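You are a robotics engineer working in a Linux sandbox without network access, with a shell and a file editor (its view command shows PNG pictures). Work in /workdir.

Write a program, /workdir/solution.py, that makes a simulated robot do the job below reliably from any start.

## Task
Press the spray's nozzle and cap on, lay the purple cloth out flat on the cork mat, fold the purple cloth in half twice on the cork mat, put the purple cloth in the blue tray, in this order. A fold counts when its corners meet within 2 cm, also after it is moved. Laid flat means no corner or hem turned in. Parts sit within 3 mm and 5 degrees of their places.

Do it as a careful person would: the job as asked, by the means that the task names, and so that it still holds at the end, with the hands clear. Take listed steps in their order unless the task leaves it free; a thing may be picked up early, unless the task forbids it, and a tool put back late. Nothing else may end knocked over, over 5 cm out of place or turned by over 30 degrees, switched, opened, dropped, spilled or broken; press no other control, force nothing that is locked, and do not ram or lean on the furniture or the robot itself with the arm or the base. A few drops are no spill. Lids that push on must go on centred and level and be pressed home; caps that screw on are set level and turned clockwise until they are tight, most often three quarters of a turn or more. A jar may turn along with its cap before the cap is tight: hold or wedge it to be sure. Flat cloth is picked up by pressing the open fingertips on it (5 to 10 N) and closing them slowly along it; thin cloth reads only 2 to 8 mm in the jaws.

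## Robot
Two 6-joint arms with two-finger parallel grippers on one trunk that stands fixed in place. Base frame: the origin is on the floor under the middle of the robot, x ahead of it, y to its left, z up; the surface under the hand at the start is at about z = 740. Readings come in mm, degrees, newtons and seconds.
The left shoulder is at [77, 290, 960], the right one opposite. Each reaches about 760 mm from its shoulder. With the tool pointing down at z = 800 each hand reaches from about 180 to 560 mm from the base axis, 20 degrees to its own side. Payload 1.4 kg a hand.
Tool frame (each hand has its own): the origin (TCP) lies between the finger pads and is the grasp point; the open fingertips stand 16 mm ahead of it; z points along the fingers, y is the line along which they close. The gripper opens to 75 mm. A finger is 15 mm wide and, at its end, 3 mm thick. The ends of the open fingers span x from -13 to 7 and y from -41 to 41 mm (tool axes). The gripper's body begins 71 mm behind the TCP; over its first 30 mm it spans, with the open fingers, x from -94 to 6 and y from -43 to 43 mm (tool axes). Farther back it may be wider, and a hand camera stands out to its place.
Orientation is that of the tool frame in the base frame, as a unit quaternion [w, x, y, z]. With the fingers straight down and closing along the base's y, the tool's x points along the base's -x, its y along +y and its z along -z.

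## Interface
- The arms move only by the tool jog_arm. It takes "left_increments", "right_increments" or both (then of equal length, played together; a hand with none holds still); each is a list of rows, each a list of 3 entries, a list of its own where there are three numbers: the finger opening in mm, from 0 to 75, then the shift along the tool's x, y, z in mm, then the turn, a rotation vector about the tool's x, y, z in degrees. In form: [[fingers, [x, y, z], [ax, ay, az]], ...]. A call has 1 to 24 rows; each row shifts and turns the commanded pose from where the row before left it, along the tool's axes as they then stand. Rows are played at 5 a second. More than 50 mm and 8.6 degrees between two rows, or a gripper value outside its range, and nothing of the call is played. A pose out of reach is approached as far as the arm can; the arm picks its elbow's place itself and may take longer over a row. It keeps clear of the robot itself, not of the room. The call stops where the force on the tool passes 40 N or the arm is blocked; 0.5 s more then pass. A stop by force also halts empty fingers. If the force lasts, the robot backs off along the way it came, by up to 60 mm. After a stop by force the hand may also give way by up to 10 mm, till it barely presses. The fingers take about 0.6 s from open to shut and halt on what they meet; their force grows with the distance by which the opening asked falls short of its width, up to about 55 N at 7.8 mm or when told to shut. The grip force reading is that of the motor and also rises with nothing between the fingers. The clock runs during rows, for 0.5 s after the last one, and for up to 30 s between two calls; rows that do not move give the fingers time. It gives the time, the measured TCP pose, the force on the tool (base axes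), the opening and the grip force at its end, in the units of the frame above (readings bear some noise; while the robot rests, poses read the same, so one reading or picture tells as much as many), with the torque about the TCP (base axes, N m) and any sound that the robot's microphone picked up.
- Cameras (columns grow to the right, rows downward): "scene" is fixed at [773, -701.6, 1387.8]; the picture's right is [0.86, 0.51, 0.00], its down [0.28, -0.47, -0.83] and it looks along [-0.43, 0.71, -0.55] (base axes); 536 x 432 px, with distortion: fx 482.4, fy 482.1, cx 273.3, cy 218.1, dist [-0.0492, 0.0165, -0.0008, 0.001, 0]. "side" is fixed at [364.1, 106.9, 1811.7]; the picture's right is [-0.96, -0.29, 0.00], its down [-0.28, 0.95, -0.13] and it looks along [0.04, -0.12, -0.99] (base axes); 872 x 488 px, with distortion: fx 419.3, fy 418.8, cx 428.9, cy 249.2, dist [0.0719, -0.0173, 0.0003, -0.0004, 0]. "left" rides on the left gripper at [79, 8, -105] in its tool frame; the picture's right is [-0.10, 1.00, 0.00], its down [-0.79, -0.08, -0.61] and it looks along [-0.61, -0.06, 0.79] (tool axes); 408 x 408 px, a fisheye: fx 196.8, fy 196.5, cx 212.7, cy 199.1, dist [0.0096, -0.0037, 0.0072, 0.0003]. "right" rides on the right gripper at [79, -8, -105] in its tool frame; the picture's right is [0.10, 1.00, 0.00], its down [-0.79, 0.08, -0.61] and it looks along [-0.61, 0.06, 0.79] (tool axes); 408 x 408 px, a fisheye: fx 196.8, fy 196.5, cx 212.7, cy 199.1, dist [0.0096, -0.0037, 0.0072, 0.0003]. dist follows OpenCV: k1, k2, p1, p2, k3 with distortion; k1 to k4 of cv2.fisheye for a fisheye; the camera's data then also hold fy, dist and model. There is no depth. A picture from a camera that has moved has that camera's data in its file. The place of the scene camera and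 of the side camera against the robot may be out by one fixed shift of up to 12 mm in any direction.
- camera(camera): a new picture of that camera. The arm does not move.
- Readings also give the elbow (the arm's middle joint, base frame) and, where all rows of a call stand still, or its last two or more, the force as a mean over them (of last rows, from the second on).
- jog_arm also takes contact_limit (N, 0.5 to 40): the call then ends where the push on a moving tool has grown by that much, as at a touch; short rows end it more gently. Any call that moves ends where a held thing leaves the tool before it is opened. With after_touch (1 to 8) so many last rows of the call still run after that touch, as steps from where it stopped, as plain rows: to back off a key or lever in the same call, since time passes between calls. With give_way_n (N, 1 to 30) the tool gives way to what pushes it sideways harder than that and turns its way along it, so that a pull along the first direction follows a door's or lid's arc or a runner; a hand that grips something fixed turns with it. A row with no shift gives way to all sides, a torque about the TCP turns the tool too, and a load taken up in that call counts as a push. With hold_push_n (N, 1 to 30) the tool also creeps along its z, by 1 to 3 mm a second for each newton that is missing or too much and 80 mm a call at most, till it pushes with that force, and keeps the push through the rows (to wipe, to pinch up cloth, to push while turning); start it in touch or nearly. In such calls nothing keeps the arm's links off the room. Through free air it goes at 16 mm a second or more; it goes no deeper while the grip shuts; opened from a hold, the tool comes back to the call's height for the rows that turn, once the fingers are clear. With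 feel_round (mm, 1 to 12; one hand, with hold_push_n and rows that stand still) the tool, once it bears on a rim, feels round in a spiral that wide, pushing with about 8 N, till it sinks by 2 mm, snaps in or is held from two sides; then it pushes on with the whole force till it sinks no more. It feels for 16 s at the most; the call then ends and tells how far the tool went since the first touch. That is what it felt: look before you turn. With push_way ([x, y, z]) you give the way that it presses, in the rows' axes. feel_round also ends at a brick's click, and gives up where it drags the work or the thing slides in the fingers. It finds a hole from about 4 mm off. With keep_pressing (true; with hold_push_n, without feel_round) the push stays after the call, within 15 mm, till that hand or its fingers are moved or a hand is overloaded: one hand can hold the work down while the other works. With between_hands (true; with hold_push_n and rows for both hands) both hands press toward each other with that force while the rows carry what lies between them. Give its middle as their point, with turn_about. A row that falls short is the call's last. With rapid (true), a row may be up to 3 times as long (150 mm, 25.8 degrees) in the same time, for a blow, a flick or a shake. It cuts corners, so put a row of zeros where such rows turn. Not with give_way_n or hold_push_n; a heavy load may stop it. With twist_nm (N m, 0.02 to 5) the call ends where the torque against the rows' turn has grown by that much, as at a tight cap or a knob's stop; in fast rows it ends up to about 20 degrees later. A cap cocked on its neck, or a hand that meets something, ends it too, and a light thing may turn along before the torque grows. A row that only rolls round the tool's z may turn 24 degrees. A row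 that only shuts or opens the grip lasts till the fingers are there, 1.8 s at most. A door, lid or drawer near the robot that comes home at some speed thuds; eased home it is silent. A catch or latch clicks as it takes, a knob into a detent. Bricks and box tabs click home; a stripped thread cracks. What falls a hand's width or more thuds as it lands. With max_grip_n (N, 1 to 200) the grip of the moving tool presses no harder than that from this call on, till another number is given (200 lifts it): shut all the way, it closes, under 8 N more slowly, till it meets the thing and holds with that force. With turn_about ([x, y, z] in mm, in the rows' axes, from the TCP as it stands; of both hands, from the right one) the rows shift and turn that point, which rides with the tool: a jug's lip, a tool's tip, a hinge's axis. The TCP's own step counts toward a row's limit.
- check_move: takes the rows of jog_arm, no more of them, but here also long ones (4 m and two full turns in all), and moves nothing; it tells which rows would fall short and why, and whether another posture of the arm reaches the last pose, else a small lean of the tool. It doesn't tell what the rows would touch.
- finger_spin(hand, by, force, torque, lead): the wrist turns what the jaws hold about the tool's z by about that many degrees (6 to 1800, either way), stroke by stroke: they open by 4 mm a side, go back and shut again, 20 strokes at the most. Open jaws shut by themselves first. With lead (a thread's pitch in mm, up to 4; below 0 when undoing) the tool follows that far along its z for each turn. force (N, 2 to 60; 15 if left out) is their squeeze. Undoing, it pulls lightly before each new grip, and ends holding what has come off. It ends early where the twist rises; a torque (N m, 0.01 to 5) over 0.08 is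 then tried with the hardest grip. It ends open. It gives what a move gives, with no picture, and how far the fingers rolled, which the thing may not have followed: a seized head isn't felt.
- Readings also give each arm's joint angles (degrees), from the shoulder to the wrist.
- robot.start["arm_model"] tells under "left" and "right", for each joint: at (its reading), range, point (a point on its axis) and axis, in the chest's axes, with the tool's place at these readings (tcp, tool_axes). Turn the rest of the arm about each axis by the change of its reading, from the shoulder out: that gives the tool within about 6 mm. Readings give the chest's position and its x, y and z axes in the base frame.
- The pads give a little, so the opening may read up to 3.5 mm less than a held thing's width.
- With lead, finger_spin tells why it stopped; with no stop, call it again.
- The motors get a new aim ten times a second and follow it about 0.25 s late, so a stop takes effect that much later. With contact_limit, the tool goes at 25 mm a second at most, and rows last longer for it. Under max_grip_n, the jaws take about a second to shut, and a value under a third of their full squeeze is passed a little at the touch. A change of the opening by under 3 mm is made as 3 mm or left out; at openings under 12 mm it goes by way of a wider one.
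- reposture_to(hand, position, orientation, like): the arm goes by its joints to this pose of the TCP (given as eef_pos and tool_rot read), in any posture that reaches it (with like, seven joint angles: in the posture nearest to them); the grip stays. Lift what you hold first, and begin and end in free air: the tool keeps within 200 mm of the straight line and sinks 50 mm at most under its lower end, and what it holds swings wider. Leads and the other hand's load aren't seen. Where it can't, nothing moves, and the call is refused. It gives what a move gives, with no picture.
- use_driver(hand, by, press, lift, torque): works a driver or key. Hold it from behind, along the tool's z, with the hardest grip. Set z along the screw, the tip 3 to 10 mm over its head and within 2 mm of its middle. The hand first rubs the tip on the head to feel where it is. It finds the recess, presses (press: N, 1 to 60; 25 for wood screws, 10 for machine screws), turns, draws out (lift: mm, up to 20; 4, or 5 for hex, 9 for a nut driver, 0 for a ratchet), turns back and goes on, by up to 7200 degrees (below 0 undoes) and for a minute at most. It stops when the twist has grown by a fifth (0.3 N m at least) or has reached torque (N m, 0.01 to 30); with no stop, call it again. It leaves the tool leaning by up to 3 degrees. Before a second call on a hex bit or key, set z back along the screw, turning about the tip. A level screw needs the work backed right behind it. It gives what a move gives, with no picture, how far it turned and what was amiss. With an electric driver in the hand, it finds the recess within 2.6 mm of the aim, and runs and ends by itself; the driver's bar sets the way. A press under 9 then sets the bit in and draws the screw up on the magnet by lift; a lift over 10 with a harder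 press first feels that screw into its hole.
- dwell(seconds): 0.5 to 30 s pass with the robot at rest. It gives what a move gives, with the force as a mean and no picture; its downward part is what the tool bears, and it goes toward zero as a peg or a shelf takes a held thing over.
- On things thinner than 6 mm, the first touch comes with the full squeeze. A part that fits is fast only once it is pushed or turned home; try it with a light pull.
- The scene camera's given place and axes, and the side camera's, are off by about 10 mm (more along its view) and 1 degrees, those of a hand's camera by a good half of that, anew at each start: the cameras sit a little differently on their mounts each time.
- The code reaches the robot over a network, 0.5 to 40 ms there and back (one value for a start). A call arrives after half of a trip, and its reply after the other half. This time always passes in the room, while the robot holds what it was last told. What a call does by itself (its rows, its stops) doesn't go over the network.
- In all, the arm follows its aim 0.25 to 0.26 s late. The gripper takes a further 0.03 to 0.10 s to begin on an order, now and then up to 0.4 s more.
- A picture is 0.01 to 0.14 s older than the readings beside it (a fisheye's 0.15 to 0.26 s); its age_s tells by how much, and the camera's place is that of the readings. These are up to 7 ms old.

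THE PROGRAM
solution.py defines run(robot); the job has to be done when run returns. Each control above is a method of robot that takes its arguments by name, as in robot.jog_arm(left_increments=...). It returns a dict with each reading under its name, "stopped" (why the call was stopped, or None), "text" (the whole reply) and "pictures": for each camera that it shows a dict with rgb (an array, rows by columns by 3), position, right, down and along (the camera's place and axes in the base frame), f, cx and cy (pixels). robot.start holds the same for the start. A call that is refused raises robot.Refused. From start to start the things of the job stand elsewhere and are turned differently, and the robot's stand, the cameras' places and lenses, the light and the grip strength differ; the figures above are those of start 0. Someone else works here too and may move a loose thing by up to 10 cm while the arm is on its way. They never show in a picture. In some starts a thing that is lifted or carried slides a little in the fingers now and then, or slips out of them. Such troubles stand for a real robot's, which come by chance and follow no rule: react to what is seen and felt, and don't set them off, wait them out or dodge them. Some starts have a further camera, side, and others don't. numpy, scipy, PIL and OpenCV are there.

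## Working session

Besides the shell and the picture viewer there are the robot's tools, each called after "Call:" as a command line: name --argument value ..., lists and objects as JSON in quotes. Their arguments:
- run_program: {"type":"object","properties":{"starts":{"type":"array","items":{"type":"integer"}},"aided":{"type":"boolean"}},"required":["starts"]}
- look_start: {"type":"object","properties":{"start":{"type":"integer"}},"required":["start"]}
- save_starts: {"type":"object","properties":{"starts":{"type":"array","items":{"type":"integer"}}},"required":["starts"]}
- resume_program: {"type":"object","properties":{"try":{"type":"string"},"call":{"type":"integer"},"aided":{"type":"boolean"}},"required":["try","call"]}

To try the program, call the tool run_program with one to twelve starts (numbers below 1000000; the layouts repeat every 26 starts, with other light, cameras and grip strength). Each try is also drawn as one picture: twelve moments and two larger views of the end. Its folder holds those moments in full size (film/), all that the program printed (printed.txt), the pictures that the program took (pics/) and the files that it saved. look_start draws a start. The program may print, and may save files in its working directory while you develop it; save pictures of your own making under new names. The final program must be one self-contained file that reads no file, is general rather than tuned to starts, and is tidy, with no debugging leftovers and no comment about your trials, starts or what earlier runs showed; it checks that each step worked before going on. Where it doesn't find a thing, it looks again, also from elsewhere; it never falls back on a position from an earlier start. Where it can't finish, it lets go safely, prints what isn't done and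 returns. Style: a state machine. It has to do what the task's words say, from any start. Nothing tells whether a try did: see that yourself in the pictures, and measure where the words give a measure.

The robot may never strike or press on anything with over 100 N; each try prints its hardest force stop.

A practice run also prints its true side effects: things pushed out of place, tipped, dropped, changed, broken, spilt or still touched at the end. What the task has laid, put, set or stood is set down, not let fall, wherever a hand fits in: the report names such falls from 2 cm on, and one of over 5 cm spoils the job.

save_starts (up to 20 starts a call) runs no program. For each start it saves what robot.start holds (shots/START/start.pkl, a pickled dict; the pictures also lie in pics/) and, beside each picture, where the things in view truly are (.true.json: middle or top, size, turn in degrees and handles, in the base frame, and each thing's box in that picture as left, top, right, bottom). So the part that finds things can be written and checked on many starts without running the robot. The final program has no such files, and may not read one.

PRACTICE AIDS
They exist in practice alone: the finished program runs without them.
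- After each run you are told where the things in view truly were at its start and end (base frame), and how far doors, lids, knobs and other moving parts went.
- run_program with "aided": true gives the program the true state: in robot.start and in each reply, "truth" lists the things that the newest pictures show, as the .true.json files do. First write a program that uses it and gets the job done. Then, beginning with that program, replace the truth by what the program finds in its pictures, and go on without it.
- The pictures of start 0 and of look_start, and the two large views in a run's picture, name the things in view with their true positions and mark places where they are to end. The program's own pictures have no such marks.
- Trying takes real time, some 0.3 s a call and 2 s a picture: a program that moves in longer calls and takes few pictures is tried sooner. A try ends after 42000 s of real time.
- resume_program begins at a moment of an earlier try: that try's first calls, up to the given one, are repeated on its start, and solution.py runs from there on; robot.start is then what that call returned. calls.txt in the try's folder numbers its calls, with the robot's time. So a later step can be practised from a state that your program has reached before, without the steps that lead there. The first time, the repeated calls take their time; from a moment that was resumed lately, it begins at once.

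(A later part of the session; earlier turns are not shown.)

```bash
cd /workdir; cat src/cloth.py
```

```text
# ---------------------------------------------------------------- handling the cloth

SHUT = 1.2


def outline_in(views, plan, z=MAT_Z + 2.0):
    """The outline of the largest patch of cloth that views show, or None."""
    round_brush = cv2.getStructuringElement(cv2.MORPH_ELLIPSE, (9, 9))
    patches = blobs(cv2.morphologyEx(cloth_map(views, plan, z).astype(np.uint8), cv2.MORPH_CLOSE, round_brush), 4000)
    return Outline(patches[0], plan, views) if patches else None


def survey(rig, aside=0.0):
    """The cloth's outline, seen from above by both hands' cameras, which follow it if it lies off the mat's middle."""
    centre = rig.mat.centre
    plan = TopMap(centre - [260.0, 400.0, 0.0], centre + [340.0, 520.0, 0.0])
    for otherwise in (150.0, -70.0, 0.0):
        poses = {arm: (vec(min(centre[0] - 90.0, 410.0), centre[1] + arm.kin.sign * 150.0 + aside, 1010.0),
                       tool_axes(aside / 6.0 - arm.kin.sign * 25.0, 22.0)) for arm in rig.arms}
        glide(rig, poses, {arm: [OPEN] for arm in rig.arms})
        found = outline_in([arm.look() for arm in rig.arms], plan)
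        better = otherwise if found is None else np.clip(found.centre[1] - centre[1], -70.0, 150.0)
        if found is not None and abs(better - aside) < 120.0:
            return found
        aside = better
    raise Failed("the cloth is not to be seen")


def pinch_postures(spots, weight, tilt=10.0):
    """Postures for the hands at spots, and their cost.

    A spot is a point for the fingertips, a direction that the jaws are to be near, and any further points to be reached."""
    costs = {arm: weight * np.abs(wrap(2.0 * (YAWS + 90.0 - heading(jaws)))) / 2.0 + 0.15 * np.abs(wrap(YAWS - outward(arm, tip)))
             + 0.7 * np.abs(TILTS - tilt) + np.maximum(TILTS - 30.0, 0.0) + sum(strain(arm, *tip_pose(point, POSTURES)) for point in further)
             for arm, (tip, jaws, *further) in spots.items()}
    return best_postures({arm: spot[0] for arm, spot in spots.items()}, dict.fromkeys(spots, POSTURES), costs, (0.0, 70.0))


def hover(rig, seen, tips, postures):
    """Bring the hands over spots of the cloth and check that it still lies as it was seen. Returns the hands' views."""
    goals = {arm: tip_pose(tips[arm] + UP * 115.0, postures[arm]) if arm in tips else home(arm) for arm in rig.arms}
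    glide(rig, goals)
    rig.play({arm: path(arm.aimed, tip_pose(tips[arm] + UP * 70.0, postures[arm])) for arm in tips})
    views = {}
    for arm, tip in tips.items():
        view = views[arm] = arm.look()
        view.origin, view.axes = arm.model.camera(arm.q)
        near = (norm(seen.plan.xy - tip[:2]) < 70.0) & (ndimage.distance_transform_edt(seen.mask) > 8.0)
        missing = np.mean(seen.plan.of(view, bare(view.image), MAT_Z + 2.0)[near] > 0.5)
        log('   hover', arm.side, yt(postures[arm]), round(float(missing), 2))
        if missing > 0.15:
            raise Failed("the cloth is not where it was seen")
    return views


def press(arm, poses, push, grips=None, **options):
    """Play poses while the fingertips are pressed down."""
    return arm.play(poses, grips, hold_push_n=push, push_way=(arm.axes.T @ -UP).tolist(), max_grip_n=200.0, **options)


def stroke(rig, shifts, openings, push):
    """Hand by hand, press the fingertips down and move the fingers from one opening to another while the hand shifts."""
    wait, rows = 9, 7
    for arm, shift in shifts.items():
        poses = [None] * wait + [(arm.aimed[0] + shift * k / rows, arm.aimed[1]) for k in range(1, rows + 1)] + [None]
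        press(arm, poses, push, [openings[0]] * wait + list(np.linspace(*openings, rows + 1)[1:]))


def lower(rig, tips, postures, opening, height=12.0, rounds=1):
    """Bring the open fingertips to a height over spots, placed so that they land on them under a push."""
    goals = {arm: tip_pose(tips[arm] - 7.0 * at_height(postures[arm][:, 2], 0.0) + UP * height, postures[arm]) for arm in tips}
    rig.play({arm: path(arm.aimed, goals[arm], 15.0) + [None] for arm in tips}, dict.fromkeys(tips, [opening]))
    for _ in range(rounds):
        settle(rig, goals)


def pinch(rig, tips, postures, opening, shifts=None):
    """Pinch the cloth up at spots. A hand that gets nothing tries once more, pressing harder."""
    lower(rig, tips, postures, opening)
    stroke(rig, shifts or dict.fromkeys(tips, np.zeros(3)), (opening, SHUT), 7.0)
    log('   pinch', [(arm.side[0], (tip_of(arm.pose) - tips[arm]).round(1).tolist(), arm.width, arm.force[2]) for arm in tips])
    for arm in set(tips) - set(holding(rig)):
        rise(rig, [arm], UP * 12.0)
        lower(rig, {arm: at_height(tip_of(arm.pose), MAT_Z)}, postures, opening)
        stroke(rig, {arm: np.zeros(3)}, (opening, SHUT), 10.0)
        log('   repinch', arm.side, arm.width)
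    check_grip(rig, list(tips), opening)


def check_grip(rig, arms, opening):
    if set(holding(rig)) != set(arms):
        release(rig, arms, opening)
        raise Failed("the fingers did not get the cloth")


def settle(rig, goals):
    """Work off what the soft joints have left of a move."""
    fixes = {arm: (arm.aimed[0] + 0.85 * (point - arm.point), from_rotvec(0.7 * to_rotvec(axes @ arm.axes.T)) @ arm.aimed[1])
             for arm, (point, axes) in goals.items()}
    rig.play({arm: [fix, None] for arm, fix in fixes.items()})


def rise(rig, arms, by=UP * 70.0):
    rig.play({arm: path(arm.pose, (arm.point + by, arm.axes), 12.0) for arm in arms})


def release(rig, arms, opening=40.0):
    rig.play(dict.fromkeys(arms, [None] * 4), dict.fromkeys(arms, np.linspace(SHUT, opening, 5)[1:]))
    rise(rig, arms)


def holding(rig):
    return [arm for arm in rig.arms if arm.grip == SHUT and arm.width > 0.4]


def waypoints(stages, step=60.0):
    """Points at most a step apart on the straight ways between stages, without the first."""
    points = []
    for a, b in zip(stages, stages[1:]):
        count = int(np.ceil(max(np.abs(b - a).max(), 1.0) / step))
        points += [a + (b - a) * k / count for k in range(1, count + 1)]
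    return points


def carry(rig, ways, wishes, step=22.0):
    """Lead the cloth along ways, and check that it stays in the hands."""
    poses, cost = plan_carry({arm: arm.aimed for arm in ways}, ways, wishes, step)
    if cost > 1000.0:
        raise Failed("the hands cannot follow the way that the cloth has to go")
    stopped = rig.play(poses)
    if stopped or set(holding(rig)) != set(ways):
        raise Failed(f"the cloth was not carried all the way ({stopped or 'it left the fingers'})")


def work_place(rig):
    """Where the flat cloth's middle is to lie: all on the mat, and as handy as may be."""
    return rig.mat.centre + np.clip(vec(450.0, 0.0, MAT_Z) - rig.mat.centre, -16.0, 16.0)


def drape(rig, arm):
    """Let the cloth hang from one hand and draw it across the mat, so that its lowest corner trails."""
    tip, side = tip_of(arm.aimed), arm.kin.sign
    middle = vec(min(rig.mat.centre[0], 470.0), *rig.mat.centre[1:])
    way = waypoints([tip, at_height(tip, max(tip[2], MAT_Z + 120.0)), middle + vec(0.0, side * 290.0, 340.0),
                     middle + vec(0.0, side * -50.0, 40.0), middle + vec(0.0, side * -130.0, 16.0)])
    carry(rig, {arm: way}, {arm: [tool_axes(side * -45.0, 15.0)] * len(way)}, 26.0)
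    release(rig, [arm])


def fetch(rig, seen, corners, depth=24.0):
    """Take the first of some corners that a hand reaches well, and drape the cloth from it."""
    options = []
    for rank, corner in enumerate(corners):
        tip = corner.point + unit(corner.inward + unit(seen.centre - corner.point)) * depth
        for arm in rig.arms:
            postures, cost = pinch_postures({arm: (tip, np.cross(UP, corner.inward))}, 0.3)
            options.append((cost + 40.0 * rank + 60.0 * (arm is rig.right), arm, tip, postures))
    cost, arm, tip, postures = min(options, key=lambda option: option[0])
    if cost > 1000.0:
        raise Failed("the cloth is out of reach")
    hover(rig, seen, {arm: tip}, postures)
    pinch(rig, {arm: tip}, postures, 52.0)
    drape(rig, arm)


class Span:
    """Both hands holding the cloth. A stage is the middle between them, their line's turn from the y axis and their distance."""

    def __init__(self, rig):
        self.rig = rig
        self.first = self.stage()
        self.axes = {arm: rot(2, -self.first[3]) @ arm.axes for arm in rig.arms}

    def stage(self):
        left, right = (tip_of(arm.aimed) for arm in self.rig.arms)
        return np.r_[(left + right) / 2.0, wrap(heading(left - right) - 90.0), norm((left - right)[:2])]

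    def go(self, stages, step=22.0, lean=0.0):
        """Go through stages, leaning the hands about their line by the end."""
        scale = vec(1.0, 1.0, 1.0, 3.0, 1.0)
        way = [stage / scale for stage in waypoints([stage * scale for stage in [self.stage()] + stages])]
        leans = np.linspace(0.0, lean, len(way) + 1)[1:]
        ways = {arm: [w[:3] + arm.kin.sign * w[4] / 2.0 * along(90.0 + w[3]) for w in way] for arm in self.axes}
        wishes = {arm: [rot(2, w[3]) @ rot(1, -more) @ axes for w, more in zip(way, leans)] for arm, axes in self.axes.items()}
        carry(self.rig, ways, wishes, step)

    def tension(self):
        left, right = self.rig.arms
        return float((right.force - left.force) @ unit(left.point - right.point)) / 2.0

    def stretch(self, most):
        """Draw the hands apart till the cloth is taut. Returns their distance."""
        stage, slack = self.stage(), None
        for _ in range(20):
            if stage[4] > most:
                break
            step = 4.0 if slack is not None and self.tension() > slack + 1.0 else 8.0
            out = along(90.0 + stage[3]) * step / 2.0
            self.rig.play({arm: [(arm.aimed[0] + arm.kin.sign * out, arm.aimed[1]), None, None] for arm in self.axes}, exact=True)
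            stage = self.stage()
            slack = min(self.tension(), 1.5) if slack is None else slack
            if self.tension() > slack + 2.5:
                break
        log('   tension', round(self.tension(), 1), round(norm(tip_of(self.rig.left.pose) - tip_of(self.rig.right.pose))), round(stage[4]))
        return stage[4] + PAR['ease']


def hem_cost(seen, first, second):
    """How little the outline from one corner to another looks like a whole hem with clean corners."""
    chord = second.point - first.point
    stretch = seen.stretch(first.index, first.index + (second.index - first.index) % len(seen.points))
    bend = np.abs(np.cross(stretch - first.point, unit(chord))[:, 2]).max()
    length = 0.5 * max(SIDE - 6.0 - norm(chord), 0.0) + 1.5 * max(norm(chord) - SIDE - 6.0, 0.0)
    return length + 0.6 * bend + sum(0.3 * max(90.0 - c.angle, 0.0) + 0.6 * max(c.angle - 92.0, 0.0) for c in (first, second))


def grip_spot(corner, other, centre, depth):
    if PAR['jaws'] == 't':
        return corner.point + corner.inward * depth, np.cross(UP, corner.inward)
    hem = unit(other.point - corner.point)
    hem = max(corner.sides, key=lambda side: side @ hem)
    across = np.cross(UP, hem) * np.sign(np.cross(UP, hem) @ corner.inward)
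    if PAR['jaws'] == 'y':
        return corner.point + hem * (depth + 1.0) + across * 11.0, hem
    return corner.point + corner.inward * (depth - 8.0), corner.inward


def choose_grips(rig, seen, corners, last, depth):
    """The two corners to spread the cloth from, other than those held last: spots and postures for the hands."""
    pairs = [(hem_cost(seen, a, b) + 60.0 * all(any(norm((c.point - p)[:2]) < 65.0 for p in last) for c in (a, b)), a, b)
             for a in corners for b in corners if norm(a.point - b.point) > 150.0]
    options = []
    for unlike, *pair in sorted(pairs, key=lambda pair: pair[0])[:5]:
        for ends in (pair, pair[::-1]):
            turn = abs(wrap(heading(ends[0].point - ends[1].point) - 90.0))
            if turn < 115.0:
                spots = {arm: grip_spot(c, other, seen.centre, depth) for arm, c, other in zip(rig.arms, ends, ends[::-1])}
                postures, cost = pinch_postures(spots, PAR['jw'])
                options.append((unlike + 0.05 * (cost + turn) + 1000.0 * (cost > 1000.0), unlike,
                                {arm: spot[0] for arm, spot in spots.items()}, postures))
    cost, *best = min(options, key=lambda option: option[0], default=[1000.0])
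    return best if cost < 1000.0 else None


def spread(rig, seen, tips, postures, opening=44.0):
    """Hang the cloth taut between both hands and lay it on the mat, the held edge leading. Returns where that edge ends."""
    def gathered(arm, axes, line):
        return 0.5 * opening * abs(axes[:, 1] @ line) * line

    hover(rig, seen, tips, postures)
    line = unit(tips[rig.left] - tips[rig.right])
    pinch(rig, tips, postures, opening, {arm: -arm.kin.sign * gathered(arm, postures[arm], line) - UP for arm in tips})
    span, place = Span(rig), work_place(rig)
    first = span.first
    way = -np.sign((seen.centre - first[:3]) @ along(first[3]))
    end = place[0] + way * 112.0
    start = np.clip(end - way * 390.0, 240.0, 710.0)

    def stage(x, z):
        return vec(x, place[1], MAT_Z + z, 0.0, width)

    width = first[4]
    span.go([first + vec(0.0, 0.0, 110.0, 0.0, 0.0), stage(np.clip(first[0], 380.0, 500.0), 320.0)], 30.0)
    width = span.stretch(330.0)
    span.go([stage(start, 315.0)], 30.0)
    spy('hang')
    level = max(abs(end - start) - 275.0, 71.0)
    span.go([stage(start + way * 70.0, 240.0), stage(start + way * level, 240.0)] + [stage(end - way * back, z) for back, z in PAR['prof']])
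    level_postures, cost = best_postures({arm: tip_of(arm.aimed) for arm in tips}, dict.fromkeys(tips, POSTURES),
                                         {arm: angle_between(POSTURES, span.axes[arm]) + angle_between(POSTURES, arm.axes) for arm in tips})
    log('   laid', way, first[3], first[4], width, [(yt(span.axes[a]), yt(level_postures[a])) for a in tips])
    rig.play({arm: path(arm.aimed, tip_pose(tip_of(arm.aimed), level_postures[arm])) for arm in tips})
    spy('laid')
    shifts = {arm: arm.kin.sign * gathered(arm, arm.axes, along(90.0)) + way * gathered(arm, arm.axes, along(0.0)) for arm in tips}
    stroke(rig, shifts, (SHUT, opening), 4.0)
    ends = [tip_of(arm.pose) for arm in tips]
    rise(rig, rig.arms)
    return ends
```

```bash
cd /workdir; cat src/job.py src/main.py
```

```text
# ---------------------------------------------------------------- the job

class Job:
    """The state machine. Each state does one step, checks it and returns the next state."""

    # Places over the mat's middle (x, y outward, z) and postures (yaw, tilt, lean) from which a hand sees the mat.
    SIGHTS = [(-80, 250, 250, -20, 0, 0), (-20, 150, 200, -60, 15, 0), (40, 130, 185, 20, 25, 10), (-60, 110, 130, -90, -15, 10),
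              (-60, 120, 230, 40, -10, -15), (60, 200, 220, -30, 35, 0), (-110, 170, 185, -30, 10, -20)]
    # Places (x, y from the mat's middle) and postures (yaw, tilt) from which the right hand sees the spray's parts.
    LOOKOUTS = [(-150, -230, -15, 0), (-40, -330, 35, 20), (0, -150, -45, 20), (60, -200, -10, 35), (-100, -100, 0, 10),
                (-100, -380, 60, -5), (-140, -140, -70, -15)]
    # The way along which the second fold is laid.
    LANE = along(105.0)

    def __init__(self, robot):
        self.rig = Rig(robot)
        self.left, self.right = self.rig.arms
        self.loose = [Nozzle, Cap]
        self.bottle = self.part = self.seen = None
        self.held_last, self.areas = [], []
        self.visits, self.recheck = {}, self.locate_tray

    def count(self, name, most):
        """Count one more go at something, and give up if there have been too many."""
        self.visits[name] = self.visits.get(name, 0) + 1
        if self.visits[name] > most:
            raise GiveUp(f"{name} did not work in {most} goes")
        return self.visits[name]

    def calibrate(self):
        """Find the mat, and fit both arms' models and the fixed cameras to it."""
        rig = self.rig
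        self.count("finding the mat", 3)
        rig.mat = Mat.find([View(rig.picture(name)) for name in rig.fixed])
        if rig.mat is None:
            raise Failed("the mat is not to be seen")
        middle = vec(np.clip(rig.mat.centre[0], 420.0, 470.0), *rig.mat.centre[1:])
        glide(rig, {arm: home(arm) for arm in rig.arms}, {arm: [OPEN] for arm in rig.arms})
        for arm in rig.arms:
            side = arm.kin.sign
            for x, y, z, yaw, tilt, lean in self.SIGHTS:
                pose = middle + vec(x, side * y, z), tool_axes(side * yaw, tilt, side * lean)
                if arm.margin(*pose) > 2.0:
                    glide(rig, {arm: pose})
                    arm.look()
            glide(rig, {arm: home(arm)})
            if len(arm.model.poses) < 4:
                raise Failed(f"the {arm.side} hand's camera does not show the mat")
        return self.find_parts

    def find_parts(self):
        """Look over the bench for the bottle and the loose parts."""
        rig, arm, kind = self.rig, self.right, self.loose[0]
        go = self.count(f"putting the {kind.name} on", 9)
        views = [rig.look("scene")]
        views = views if rig.fixed["scene"] is not None else []
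        wanted = [Bottle] + [kind for kind in self.loose[::-1] if not isinstance(arm.held, kind)]
        rig.posts = {}
        for x, y, yaw, tilt in self.LOOKOUTS:
            pose = vec(max(min(rig.mat.centre[0], 500.0) + x, 290.0), rig.mat.centre[1] + y, 985.0), tool_axes(yaw, tilt)
            if strain(arm, *pose) < 1000.0:
                glide(rig, {arm: pose}, None if arm.held else {arm: [OPEN]})
                views.append(arm.look())
            if len(views) > 3:
                found = {}
                for each in wanted:
                    found[each] = each.find(views, rig.mat, [part for part in found.values() if part])
                if all(found.values()):
                    break
        st('found', 'bottle', 'nozzle', 'cap')
        rig.posts = {part.name: part.post for part in found.values() if part}
        if found[Bottle] is None:
            raise Failed("the bottle is not to be seen standing on the bench")
        self.bottle, self.part = found[Bottle], found.get(kind)
        self.bottle.orient(views)
        return self.push_part if arm.held else self.inspect_part if self.part else self.check_part

    def inspect_part(self):
        """See from close by how the part rests."""
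        arm, part, views = self.right, self.part, []
        out = outward(arm, part.centre)
        for turn in (-35.0, 35.0, None, 90.0, -90.0):
            turn = wrap(2.0 * (heading(self.part.axis) - out)) / 2.0 if turn is None else turn
            views.append(peek(arm, part.centre, out + turn))
            if len(views) > 1:
                self.part = type(part).rested(views, self.rig.mat, part.centre, (3.5, 1.5, 0.5, 0.2))
                log('   inspect', self.part.centre, self.part.axis, [round(self.part.agreement(view), 2) for view in views])
                st('seen', part.name)
                if max(self.part.agreement(view) for view in views[-2:]) < 0.6:
                    raise Failed(f"the {part.name} is not where it was seen")
                if self.part.orient(views):
                    self.rig.posts[part.name] = self.part.post
                    return self.take_part if self.part.axis[2] < -0.7 else self.turn_part
        raise Failed(f"the {part.name}'s open end is not to be seen")

    def turn_part(self):
        self.count(f"standing the {self.part.name} up", 8)
        self.part = turn_over(self.right, self.part)
        return self.inspect_part

    def take_part(self):
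        """Pick the standing part up with a tilt of the hand that also suits the push."""
        arm, part = self.right, self.part
        picks = grasp_poses(arm, part, FINE)[1] + 0.1 * np.abs(wrap(FINE_YAWS - outward(arm, part.centre)))
        puts = pressing_costs(arm, self.bottle, part.seat + part.hold, FINE)
        costs = picks + puts.reshape(-1, 72).min(1).repeat(72) + np.abs(FINE_TILTS - 10.0)
        log('   take', yt(FINE[costs.argmin()]), costs.min(), picks[costs.argmin()])
        awkward = costs.min() > puts.min() + 100.0 or FINE_TILTS[costs.argmin()] > max(FINE_TILTS[puts.argmin()], 10.0) + 6.0
        if awkward and norm(part.centre - free_spot(self.rig, part)) > 80.0:
            self.count(f"fetching the {part.name}", 4)
            grasp(arm, part, FINE[(picks + np.abs(FINE_TILTS - 10.0)).argmin()])
            self.part = type(part)(put_aside(arm) + UP * part.height)
            return self.inspect_part
        grasp(arm, part, FINE[costs.argmin()])
        return self.push_part

    def push_part(self):
        if not push_on(self.right, self.bottle):
            put_aside(self.right)
            raise Failed("the part did not go on the bottle")
        let_go(self.right)
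        return self.check_part

    def check_part(self):
        """Measure how high the part sits on the bottle."""
        arm, bottle, kind = self.right, self.bottle, self.loose[0]
        views = [peek(arm, bottle.foot + UP * 80.0, outward(arm, bottle.centre) + turn) for turn in (55.0, -55.0)]
        bottle.fit(views, (3.0, 1.0, 0.3, 0.1))
        self.rig.posts["bottle"] = bottle.post
        seat = bottle.foot + UP * (kind.seat + kind.length / 2)
        part = kind(seat + UP * 8.0, -UP).fit(views, (3.5, 1.0, 0.3, 0.1), [UP])
        proud = part.centre[2] - seat[2]
        log('RESULT', kind.name, part.centre - seat, [round(each.agreement(view), 2) for view in views for each in (part, bottle)])
        st('end', kind.name, 'bottle')
        if max(part.agreement(view) for view in views) < 0.45:
            raise Failed(f"the {kind.name} is not on the bottle")
        if proud > 1.8 and self.count(f"pressing the {kind.name} home", 99) <= 3:
            press_home(arm, bottle, kind)
            return self.check_part
        if proud > 3.0:
            raise GiveUp(f"the {kind.name} sits {proud:.0f} mm too high")
        self.loose.pop(0)
        return self.find_parts if self.loose else self.locate_tray

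    def locate_tray(self):
        self.count("finding the tray", 4)
        self.rig.tray = find_tray(self.rig)
        return self.look_at_cloth

    def on_mat(self, points):
        return (np.abs(self.rig.mat.local(points)) < MAT_HALF + 2.0).all()

    def look_at_cloth(self):
        """Tell from the cloth's outline whether it lies flat on the mat, or else how to open it further."""
        self.count("laying the cloth flat", 70)
        self.recheck = self.look_at_cloth
        seen = self.seen = survey(self.rig)
        quad = Quad(seen)
        show(seen, quad, 'look')
        leeway = min(sum(area > 0.9 for area in self.areas), 3)
        straight = quad.sides.min() > SIDE - 18.0 - leeway and max(quad.gaps.max(), quad.wobble) < 13.0 + leeway
        if straight and seen.area > 0.935 - 0.005 * leeway and self.on_mat(quad.corners):
            self.held_last, self.areas = [], []
            return self.fold_first
        self.areas.append(seen.area)
        stuck = len(self.areas) > 4 and max(self.areas[-4:]) < min(max(self.areas[:-4]) + 0.03, 0.88)
        away = np.abs(self.rig.mat.local(seen.centre)).max() > 170.0
        return self.fetch_cloth if stuck or away else self.spread_cloth

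    def fetch_cloth(self):
        """Bring the cloth to the mat with one hand, which also shakes its folds out."""
        self.held_last, self.areas = [], []
        fetch(self.rig, self.seen, sorted(self.seen.corners, key=lambda corner: norm(corner.point - self.rig.mat.centre) + corner.angle))
        return self.look_at_cloth

    def spread_cloth(self):
        """Spread the cloth from two corners. While it stays doubled, pinch farther in, which takes the upper layer alone."""
        doubled = len(self.areas) > 1 and self.areas[-1] < min(self.areas[-2] + 0.05, 0.72)
        draw('spread', self.seen.area > 0.72)
        return self.spread_from(self.seen.corners, 46.0 if doubled else PAR['depth'])

    def spread_from(self, corners, depth):
        grips = choose_grips(self.rig, self.seen, corners, self.held_last, depth)
        if grips is None:
            return self.fetch_cloth
        unlike, tips, postures = grips
        mark(tips, unlike)
        self.held_last = spread(self.rig, self.seen, tips, postures, PAR['open'])
        return self.look_at_cloth

    def fold_first(self):
        """Fold the cloth about a line from left to right, and lay it with the crease toward the robot."""
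        rig, mat = self.rig, self.rig.mat.centre
        self.count("folding the cloth", 14)
        before()
        draw('fold1')
        across = pinch_sides(rig, self.seen)
        end = vec(max(mat[0] - 140.0, 355.0), work_place(rig)[1], MAT_Z)
        lay_folded(rig, rig.arms, across, along(180.0), end, 148.0, 30.0)
        return self.check_first

    def check_first(self):
        """Where one half juts out beyond the other, the outline is wider or longer than half the cloth."""
        self.recheck = self.check_first
        self.seen = survey(self.rig)
        quad = Quad(self.seen)
        show(self.seen, quad, 'fold1')
        short, long = np.sort(quad.sides).reshape(2, 2)
        if not (self.on_mat(quad.corners) and 135.0 < short[0] and short[1] < PAR['short'] and SIDE - 14.0 < long[0] and long[1] < SIDE + PAR['long']):
            return self.start_over("the first fold's corners do not meet", self.open_strip)
        return self.fold_second

    def open_strip(self):
        """Spread the once folded cloth from the corners of its upper half."""
        draw('spread', False)
        return self.spread_from([corner for corner in self.seen.corners if corner.point[0] > self.seen.centre[0]], 36.0)

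    def open_square(self):
        """Shake the twice folded cloth out from the loose corner of its top layer."""
        loose = along(heading(self.LANE) - 135.0)
        fetch(self.rig, self.seen, sorted(self.seen.corners, key=lambda corner: -corner.point @ loose)[:2], 38.0)
        return self.look_at_cloth

    def fold_second(self):
        """Fold the strip across its middle, and lay it with the new crease toward the tray."""
        rig, mat = self.rig, self.rig.mat.centre
        draw('fold2')
        across = pinch_middle(rig, self.seen, self.left)
        lay_folded(rig, [self.left], across, self.LANE, vec(min(mat[0], 470.0) - 20.0, mat[1] + 150.0, MAT_Z), 168.0, 20.0, 8.0, PAR['skew'])
        return self.check_second

    def neat(self, quad):
        """Whether an outline is that of four layers with their corners together."""
        return 128.0 < quad.sides.min() and quad.sides.max() < PAR['quarter']

    def check_second(self):
        self.recheck = self.check_second
        self.seen = survey(self.rig)
        quad = Quad(self.seen)
        show(self.seen, quad, 'fold2')
        if not (self.on_mat(quad.corners) and self.neat(quad)):
            return self.start_over("the second fold's corners do not meet", self.open_square)
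        return self.stow_cloth

    def stow_cloth(self):
        rig = self.rig
        self.count("putting the cloth in the tray", 10)
        rig.tray = find_tray(rig)
        tow(rig, self.left, pinch_crease(rig, self.seen, self.left, self.LANE))
        return self.check_tray

    def check_tray(self):
        """See that the cloth lies inside the tray and is still folded."""
        rig = self.rig
        self.recheck = self.check_tray
        views = list(over_tray(rig, [(30.0, 230.0, 25.0), (20.0, 370.0, -10.0)]))
        seen = outline_in(views, self.seen.plan, Tray.FLOOR + 3.0)
        if seen is None:
            return self.start_over("the cloth is not in the tray", self.look_at_cloth)
        self.seen = seen
        quad = Quad(seen)
        show(seen, quad, 'tray')
        if np.abs(rig.tray.local(seen.points)).max() > Tray.HALF + 4.0 or not self.neat(quad):
            return self.start_over("the cloth does not lie folded in the tray", self.open_square)
        return self.finish

    def start_over(self, reason, state):
        print(f"{reason}: laying it out again")
        self.held_last, self.areas, self.recheck = [], [], self.look_at_cloth
        return state

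    def finish(self):
        glide(self.rig, {arm: home(arm) for arm in self.rig.arms})
        print("The nozzle and the cap are on, and the cloth lies in the tray, folded twice.")

    def recover(self):
        """Get the hands clear after a step that did not work, and start again from what is to be seen."""
        rig = self.rig
        if rig.mat is None:
            return self.calibrate
        if not self.loose:
            self.put_cloth_down()
        for arm in rig.arms:
            if arm.held is None and arm.width < 30.0:
                arm.fingers(arm.width + 20.0, 3)
            if arm.point[2] < 940.0:
                arm.move(at_height(arm.point, min(arm.point[2] + 100.0, 950.0)), arm.axes, step=15.0)
        return self.find_parts if self.loose else self.recheck

    def put_cloth_down(self):
        """Lay down a cloth that is still held."""
        arms = holding(self.rig)
        if len(arms) == 2:
            self.rig.play({arm: path(arm.aimed, tip_pose(at_height(tip_of(arm.aimed), MAT_Z + 25.0), arm.aimed[1]), 20.0) for arm in arms})
            release(self.rig, arms)
        elif arms:
            other = self.left if arms[0] is self.right else self.right
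            glide(self.rig, {other: home(other)}, {other: [OPEN]})
            drape(self.rig, arms[0])

    def stand_down(self, reason):
        """Let go of everything safely and tell what is left undone."""
        try:
            if self.right.held is not None:
                put_aside(self.right)
            self.recover()
        except (Failed, self.rig.robot.Refused) as trouble:
            print(f"The hands could not be got clear: {trouble}")
        undone = [f"the {kind.name} is not on" for kind in self.loose] + ["the cloth does not lie folded twice in the tray"]
        print(f"Not done: {', '.join(undone)} ({reason}).")


def run(robot):
    job = Job(robot)
    state = job.calibrate
    try:
        while state is not None:
            try:
                state = state()
            except (Failed, robot.Refused) as trouble:
                print(f"{state.__name__}: {trouble}")
                job.count("recovering", 60)
                state = job.recover
    except GiveUp as reason:
        job.stand_down(reason)
```

```bash
cd /workdir; cat src/fold.py
```

```text
# ---------------------------------------------------------------- folding and stowing
# A fold is made by pinching up a ridge on the line of the crease, lifting it till both halves hang
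# back to back, and drawing them over the mat, so that they come to lie one on the other.

# The way down onto the mat: distance before the end and height.
DESCENT = [(255.0, 120.0), (110.0, 92.0), (35.0, 28.0), (0.0, 10.0)]


def crease_postures(tips, way, tilt, further=()):
    """Postures for pinching at spots with the jaws closing exactly along a way."""
    postures, cost = pinch_postures({arm: (tip, way, *further) for arm, tip in tips.items()}, 3.0, tilt)
    if cost > 1000.0:
        raise Failed("the cloth's middle is out of reach")
    return {arm: rot(2, wrap(2.0 * (heading(way) - heading(axes[:, 1]))) / 2.0) @ axes for arm, axes in postures.items()}


def excess(arm, point, way, aside, layers):
    """By how much the cloth reaches farther from a point along a way than against it, as the hand's camera shows it."""
    view, point = arm.glimpse(), at_height(point, MAT_Z + 2.0 * layers)
    tag(view, "halves")
    ahead, behind = (reach_of(view, point, side * way, aside) for side in (1.0, -1.0))
    log('      halves', arm.side, ahead, behind, truehalves(arm, way))
    return ahead - behind


def gather_more(rig, arm, way, length):
    """Open the pinch and take a length more of the cloth into it, from one side along a way."""
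    opening, (point, axes) = 14.0 + abs(length), arm.aimed
    arm.play([(point + way * length / 4.0 + UP * 2.0, axes), (point + way * length / 2.0 + UP * 6.0, axes), None], [opening / 2.0, opening])
    stroke(rig, {arm: -way * length / 2.0}, (opening, SHUT), 9.0)


def pinch_sides(rig, seen):
    """Pinch the flat cloth at the middles of its left and right hem, and even out the halves. Returns the way across the crease."""
    quad, opening = Quad(seen), 42.0
    middles = quad.corners + quad.ways / 2.0
    ends = middles[[middles[:, 1].argmax(), middles[:, 1].argmin()]]
    line = unit(ends[0] - ends[1])
    way, inward = np.cross(line, UP), {arm: -arm.kin.sign * line for arm in rig.arms}
    tips = {arm: end + inward[arm] * 15.0 for arm, end in zip(rig.arms, ends)}
    postures = crease_postures(tips, way, 18.0)
    hover(rig, seen, tips, postures)
    lower(rig, tips, postures, opening, rounds=2)
    even = {arm: excess(arm, tips[arm], way, inward[arm] * 20.0, 1) + PAR['want1'] for arm in tips}
    stroke(rig, dict.fromkeys(tips, np.zeros(3)), (opening, SHUT), 9.0)
    for arm in tips:
        for goes_left in (2, 1, 0):
            error = excess(arm, tip_of(arm.pose), way, inward[arm] * 20.0, 1) - even[arm]
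            log('   E1', arm.side, round(error, 1), 'w', arm.width, yt(arm.axes))
            if abs(error) < 4.5 or not goes_left:
                break
            gather_more(rig, arm, way, np.clip(error / 0.8, -30.0, 30.0))
    check_grip(rig, rig.arms, opening)
    return way


def pinch_middle(rig, seen, arm):
    """Raise a ridge across the once folded cloth and take hold of it. Returns the way across the new crease.

    A pinch on top takes one layer alone, so the ridge is begun at the first crease, where the layers are joined,
    and is then followed toward the hems."""
    quad = Quad(seen)
    longer = quad.sides.argmax() % 2
    way = unit(quad.ways[longer] - quad.ways[longer + 2])
    way *= np.sign(way[1])
    out = np.cross(way, UP)
    first, line = quad.centre - out * 54.0, quad.centre + out * 15.0
    postures = crease_postures({arm: line}, way, 28.0, [first])
    hover(rig, seen, {arm: line}, postures)
    lower(rig, {arm: line}, postures, 70.0, 30.0)
    even = excess(arm, line, way, out * 40.0, 2) + PAR['want2']
    lower(rig, {arm: first}, postures, 70.0, 16.0, 2)
    stroke(rig, {arm: np.zeros(3)}, (70.0, SHUT), 8.0)
    error = 0.0
    for go, (onward, opening) in enumerate([(-15.0, 50.0), (22.0, 44.0), (22.0, 30.0), (22.0, 30.0)]):
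        spot = quad.centre + out * onward + way * ((tip_of(arm.pose) - line) @ way + error / 2.0) * (go > 0)
        if go < 2:
            arm.fingers(opening, 2)
            rise(rig, [arm], UP * 12.0)
            lower(rig, {arm: spot}, postures, opening, 16.0)
        else:
            arm.fingers(opening, 2)
        goal = tip_pose(spot + UP * 7.0, postures[arm])
        arm.play([goal, None])
        settle(rig, {arm: goal})
        arm.fingers(SHUT, 7)
        error = np.clip(excess(arm, line + way * ((tip_of(arm.pose) - line) @ way), way, out * 40.0, 2) - even, -20.0, 20.0)
        log('   E2', go, round(error, 1), 'w', arm.width, yt(arm.axes))
        if go > 0 and abs(error) < 4.5:
            break
    check_grip(rig, [arm], 44.0)
    return way


def lay_folded(rig, arms, across, way, end, hang, lean, roll=0.0, skew=0.0):
    """Lift a pinched crease till both halves hang, and draw them along a way onto the mat, the crease leading to an end.

    The hands lean back along the way, and roll about their jaws while the cloth hangs."""
    def wish(arm, share, height):
        lean_back, face = from_rotvec(np.cross(UP, way) * lean * share), rot(2, turn * share)
        return lean_back @ face @ axes[arm] @ rot(1, -roll * np.clip((height - 20.0) / 70.0, 0.0, 1.0))

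    tips, axes = {arm: tip_of(arm.aimed) for arm in arms}, {arm: arm.aimed[1] for arm in arms}
    middle = at_height(np.mean(list(tips.values()), axis=0), MAT_Z)
    turn = wrap(2.0 * (heading(way) + skew - heading(across))) / 2.0
    start = end - way * (DESCENT[0][0] + 35.0)
    lifting = [(middle, 70.0, 0.0)] + [(middle + (start - middle) * share, hang, share) for share in np.linspace(0.0, 1.0, 4)]
    laying = [(end - way * back, height, 1.0) for back, height in DESCENT]
    for stages in (lifting, laying[:2], laying[2:]):
        carry(rig, {arm: [point + UP * height + rot(2, turn * share) @ at_height(tips[arm] - middle, 0.0) for point, height, share in stages]
                    for arm in arms}, {arm: [wish(arm, share, height) for _, height, share in stages] for arm in arms}, 14.0)
        if stages is lifting and len(arms) == 2 and PAR['taut']:
            span = Span(rig)
            more = span.stretch(span.first[4] + 30.0) - span.first[4] + PAR['taut']
            tips = {arm: tip + unit(tip - middle) * more / 2.0 for arm, tip in tips.items()}
        rig.play({arms[0]: [None] * 2})
        rel('lay', arms, way, wish(arms[0], 1.0, stages[-1][1]))
    rig.play(dict.fromkeys(arms, [None] * 3), dict.fromkeys(arms, [8.0, 16.0, 24.0]))
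    rise(rig, arms, UP * 50.0 + way * 35.0)


def over_tray(rig, sights):
    """Views by the left hand's camera from places (x, y from the mat's middle) and yaws, one after the other."""
    for x, y, yaw in sights:
        pose = vec(min(rig.mat.centre[0], 500.0) + x, rig.mat.centre[1] + y, 1000.0), tool_axes(yaw, 35.0)
        glide(rig, {rig.left: pose, rig.right: home(rig.right)}, {rig.left: [OPEN]})
        yield rig.left.look()


def find_tray(rig):
    """Place the tray by the left hand's camera and the fixed ones, from as many places as it takes."""
    views = [view for view in map(rig.look, rig.fixed) if view.placed]
    for view in over_tray(rig, [(0.0, 260.0, 15.0), (-60.0, 300.0, 0.0), (20.0, 150.0, 40.0)]):
        views.append(view)
        tray = Tray.find([view], rig.mat) or Tray.find(views, rig.mat)
        if tray is not None:
            return tray
    raise Failed("the tray is not to be seen")


def pinch_crease(rig, seen, arm, facing):
    """Take the twice folded cloth by its last crease, which faces about a way. Returns the way that it faces.

    One finger pins the cloth while the other rakes the crease toward it."""
    quad, inside, outside = Quad(seen), 24.0, 12.0
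    side = (np.cross(quad.ways, UP) @ facing).argmax()
    way, middle = unit(np.cross(quad.ways[side], UP)), quad.corners[side] + quad.ways[side] / 2.0 + PAR['g3'] * unit(quad.ways[side])
    tips = {arm: seen.points[norm(seen.points - middle).argmin()] - way * (inside - outside) / 2.0}
    postures = {arm: tool_axes(heading(way) - 90.0, 25.0)}
    if strain(arm, *tip_pose(tips[arm], postures[arm])) > 1000.0:
        postures = crease_postures(tips, way, 25.0)
    hover(rig, seen, tips, postures)
    lower(rig, tips, postures, inside + outside, 22.0, 2)
    stroke(rig, {arm: -way * (inside + outside) / 2.0}, (inside + outside, SHUT), 8.0)
    check_grip(rig, [arm], inside + outside)
    rel('rake', [arm], way, postures[arm])
    return way


def tow(rig, arm, way):
    """Draw the folded cloth, low and crease first, over the tray's near side rim, and lay it down inside."""
    lane, middle = rig.tray.axes[:, 1], rig.tray.centre - rig.tray.axes[:, 0] * 10.0
    start, rim = tip_of(arm.aimed), middle - lane * 90.0
    t = np.linspace(0.0, 1.0, 9)[1:, None]
    curve = (1 - t) ** 3 * start + 3 * t * (1 - t) ** 2 * (start + way * 15.0) + 3 * t ** 2 * (1 - t) * (rim - lane * 70.0) + t ** 3 * rim
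    points = [at_height(point, MAT_Z + 58.0) for point in curve]
    points += [middle + lane * onward + UP * height for onward, height in ((-40.0, 58.0), (10.0, 50.0), (45.0, 30.0), (66.0, 14.0))]
    yaws = ndimage.gaussian_filter1d(heading(np.vstack([way, np.diff([start] + points, axis=0)])) - 90.0, 1.5, mode="nearest")[1:]
    wishes = [tool_axes(0.7 * yaw, np.clip((norm((point - arm.kin.base)[:2]) - 470.0) / 4.2, 25.0, 52.0)) for point, yaw in zip(points, yaws)]
    for part in (slice(0, 4), slice(4, 8), slice(8, 12)):
        carry(rig, {arm: points[part]}, {arm: wishes[part]}, 14.0)
        rel('tow', [arm], lane, wishes[part][-1])
    arm.play([None] * 3, [8.0, 16.0, 24.0])
    rise(rig, [arm], UP * 60.0)
```

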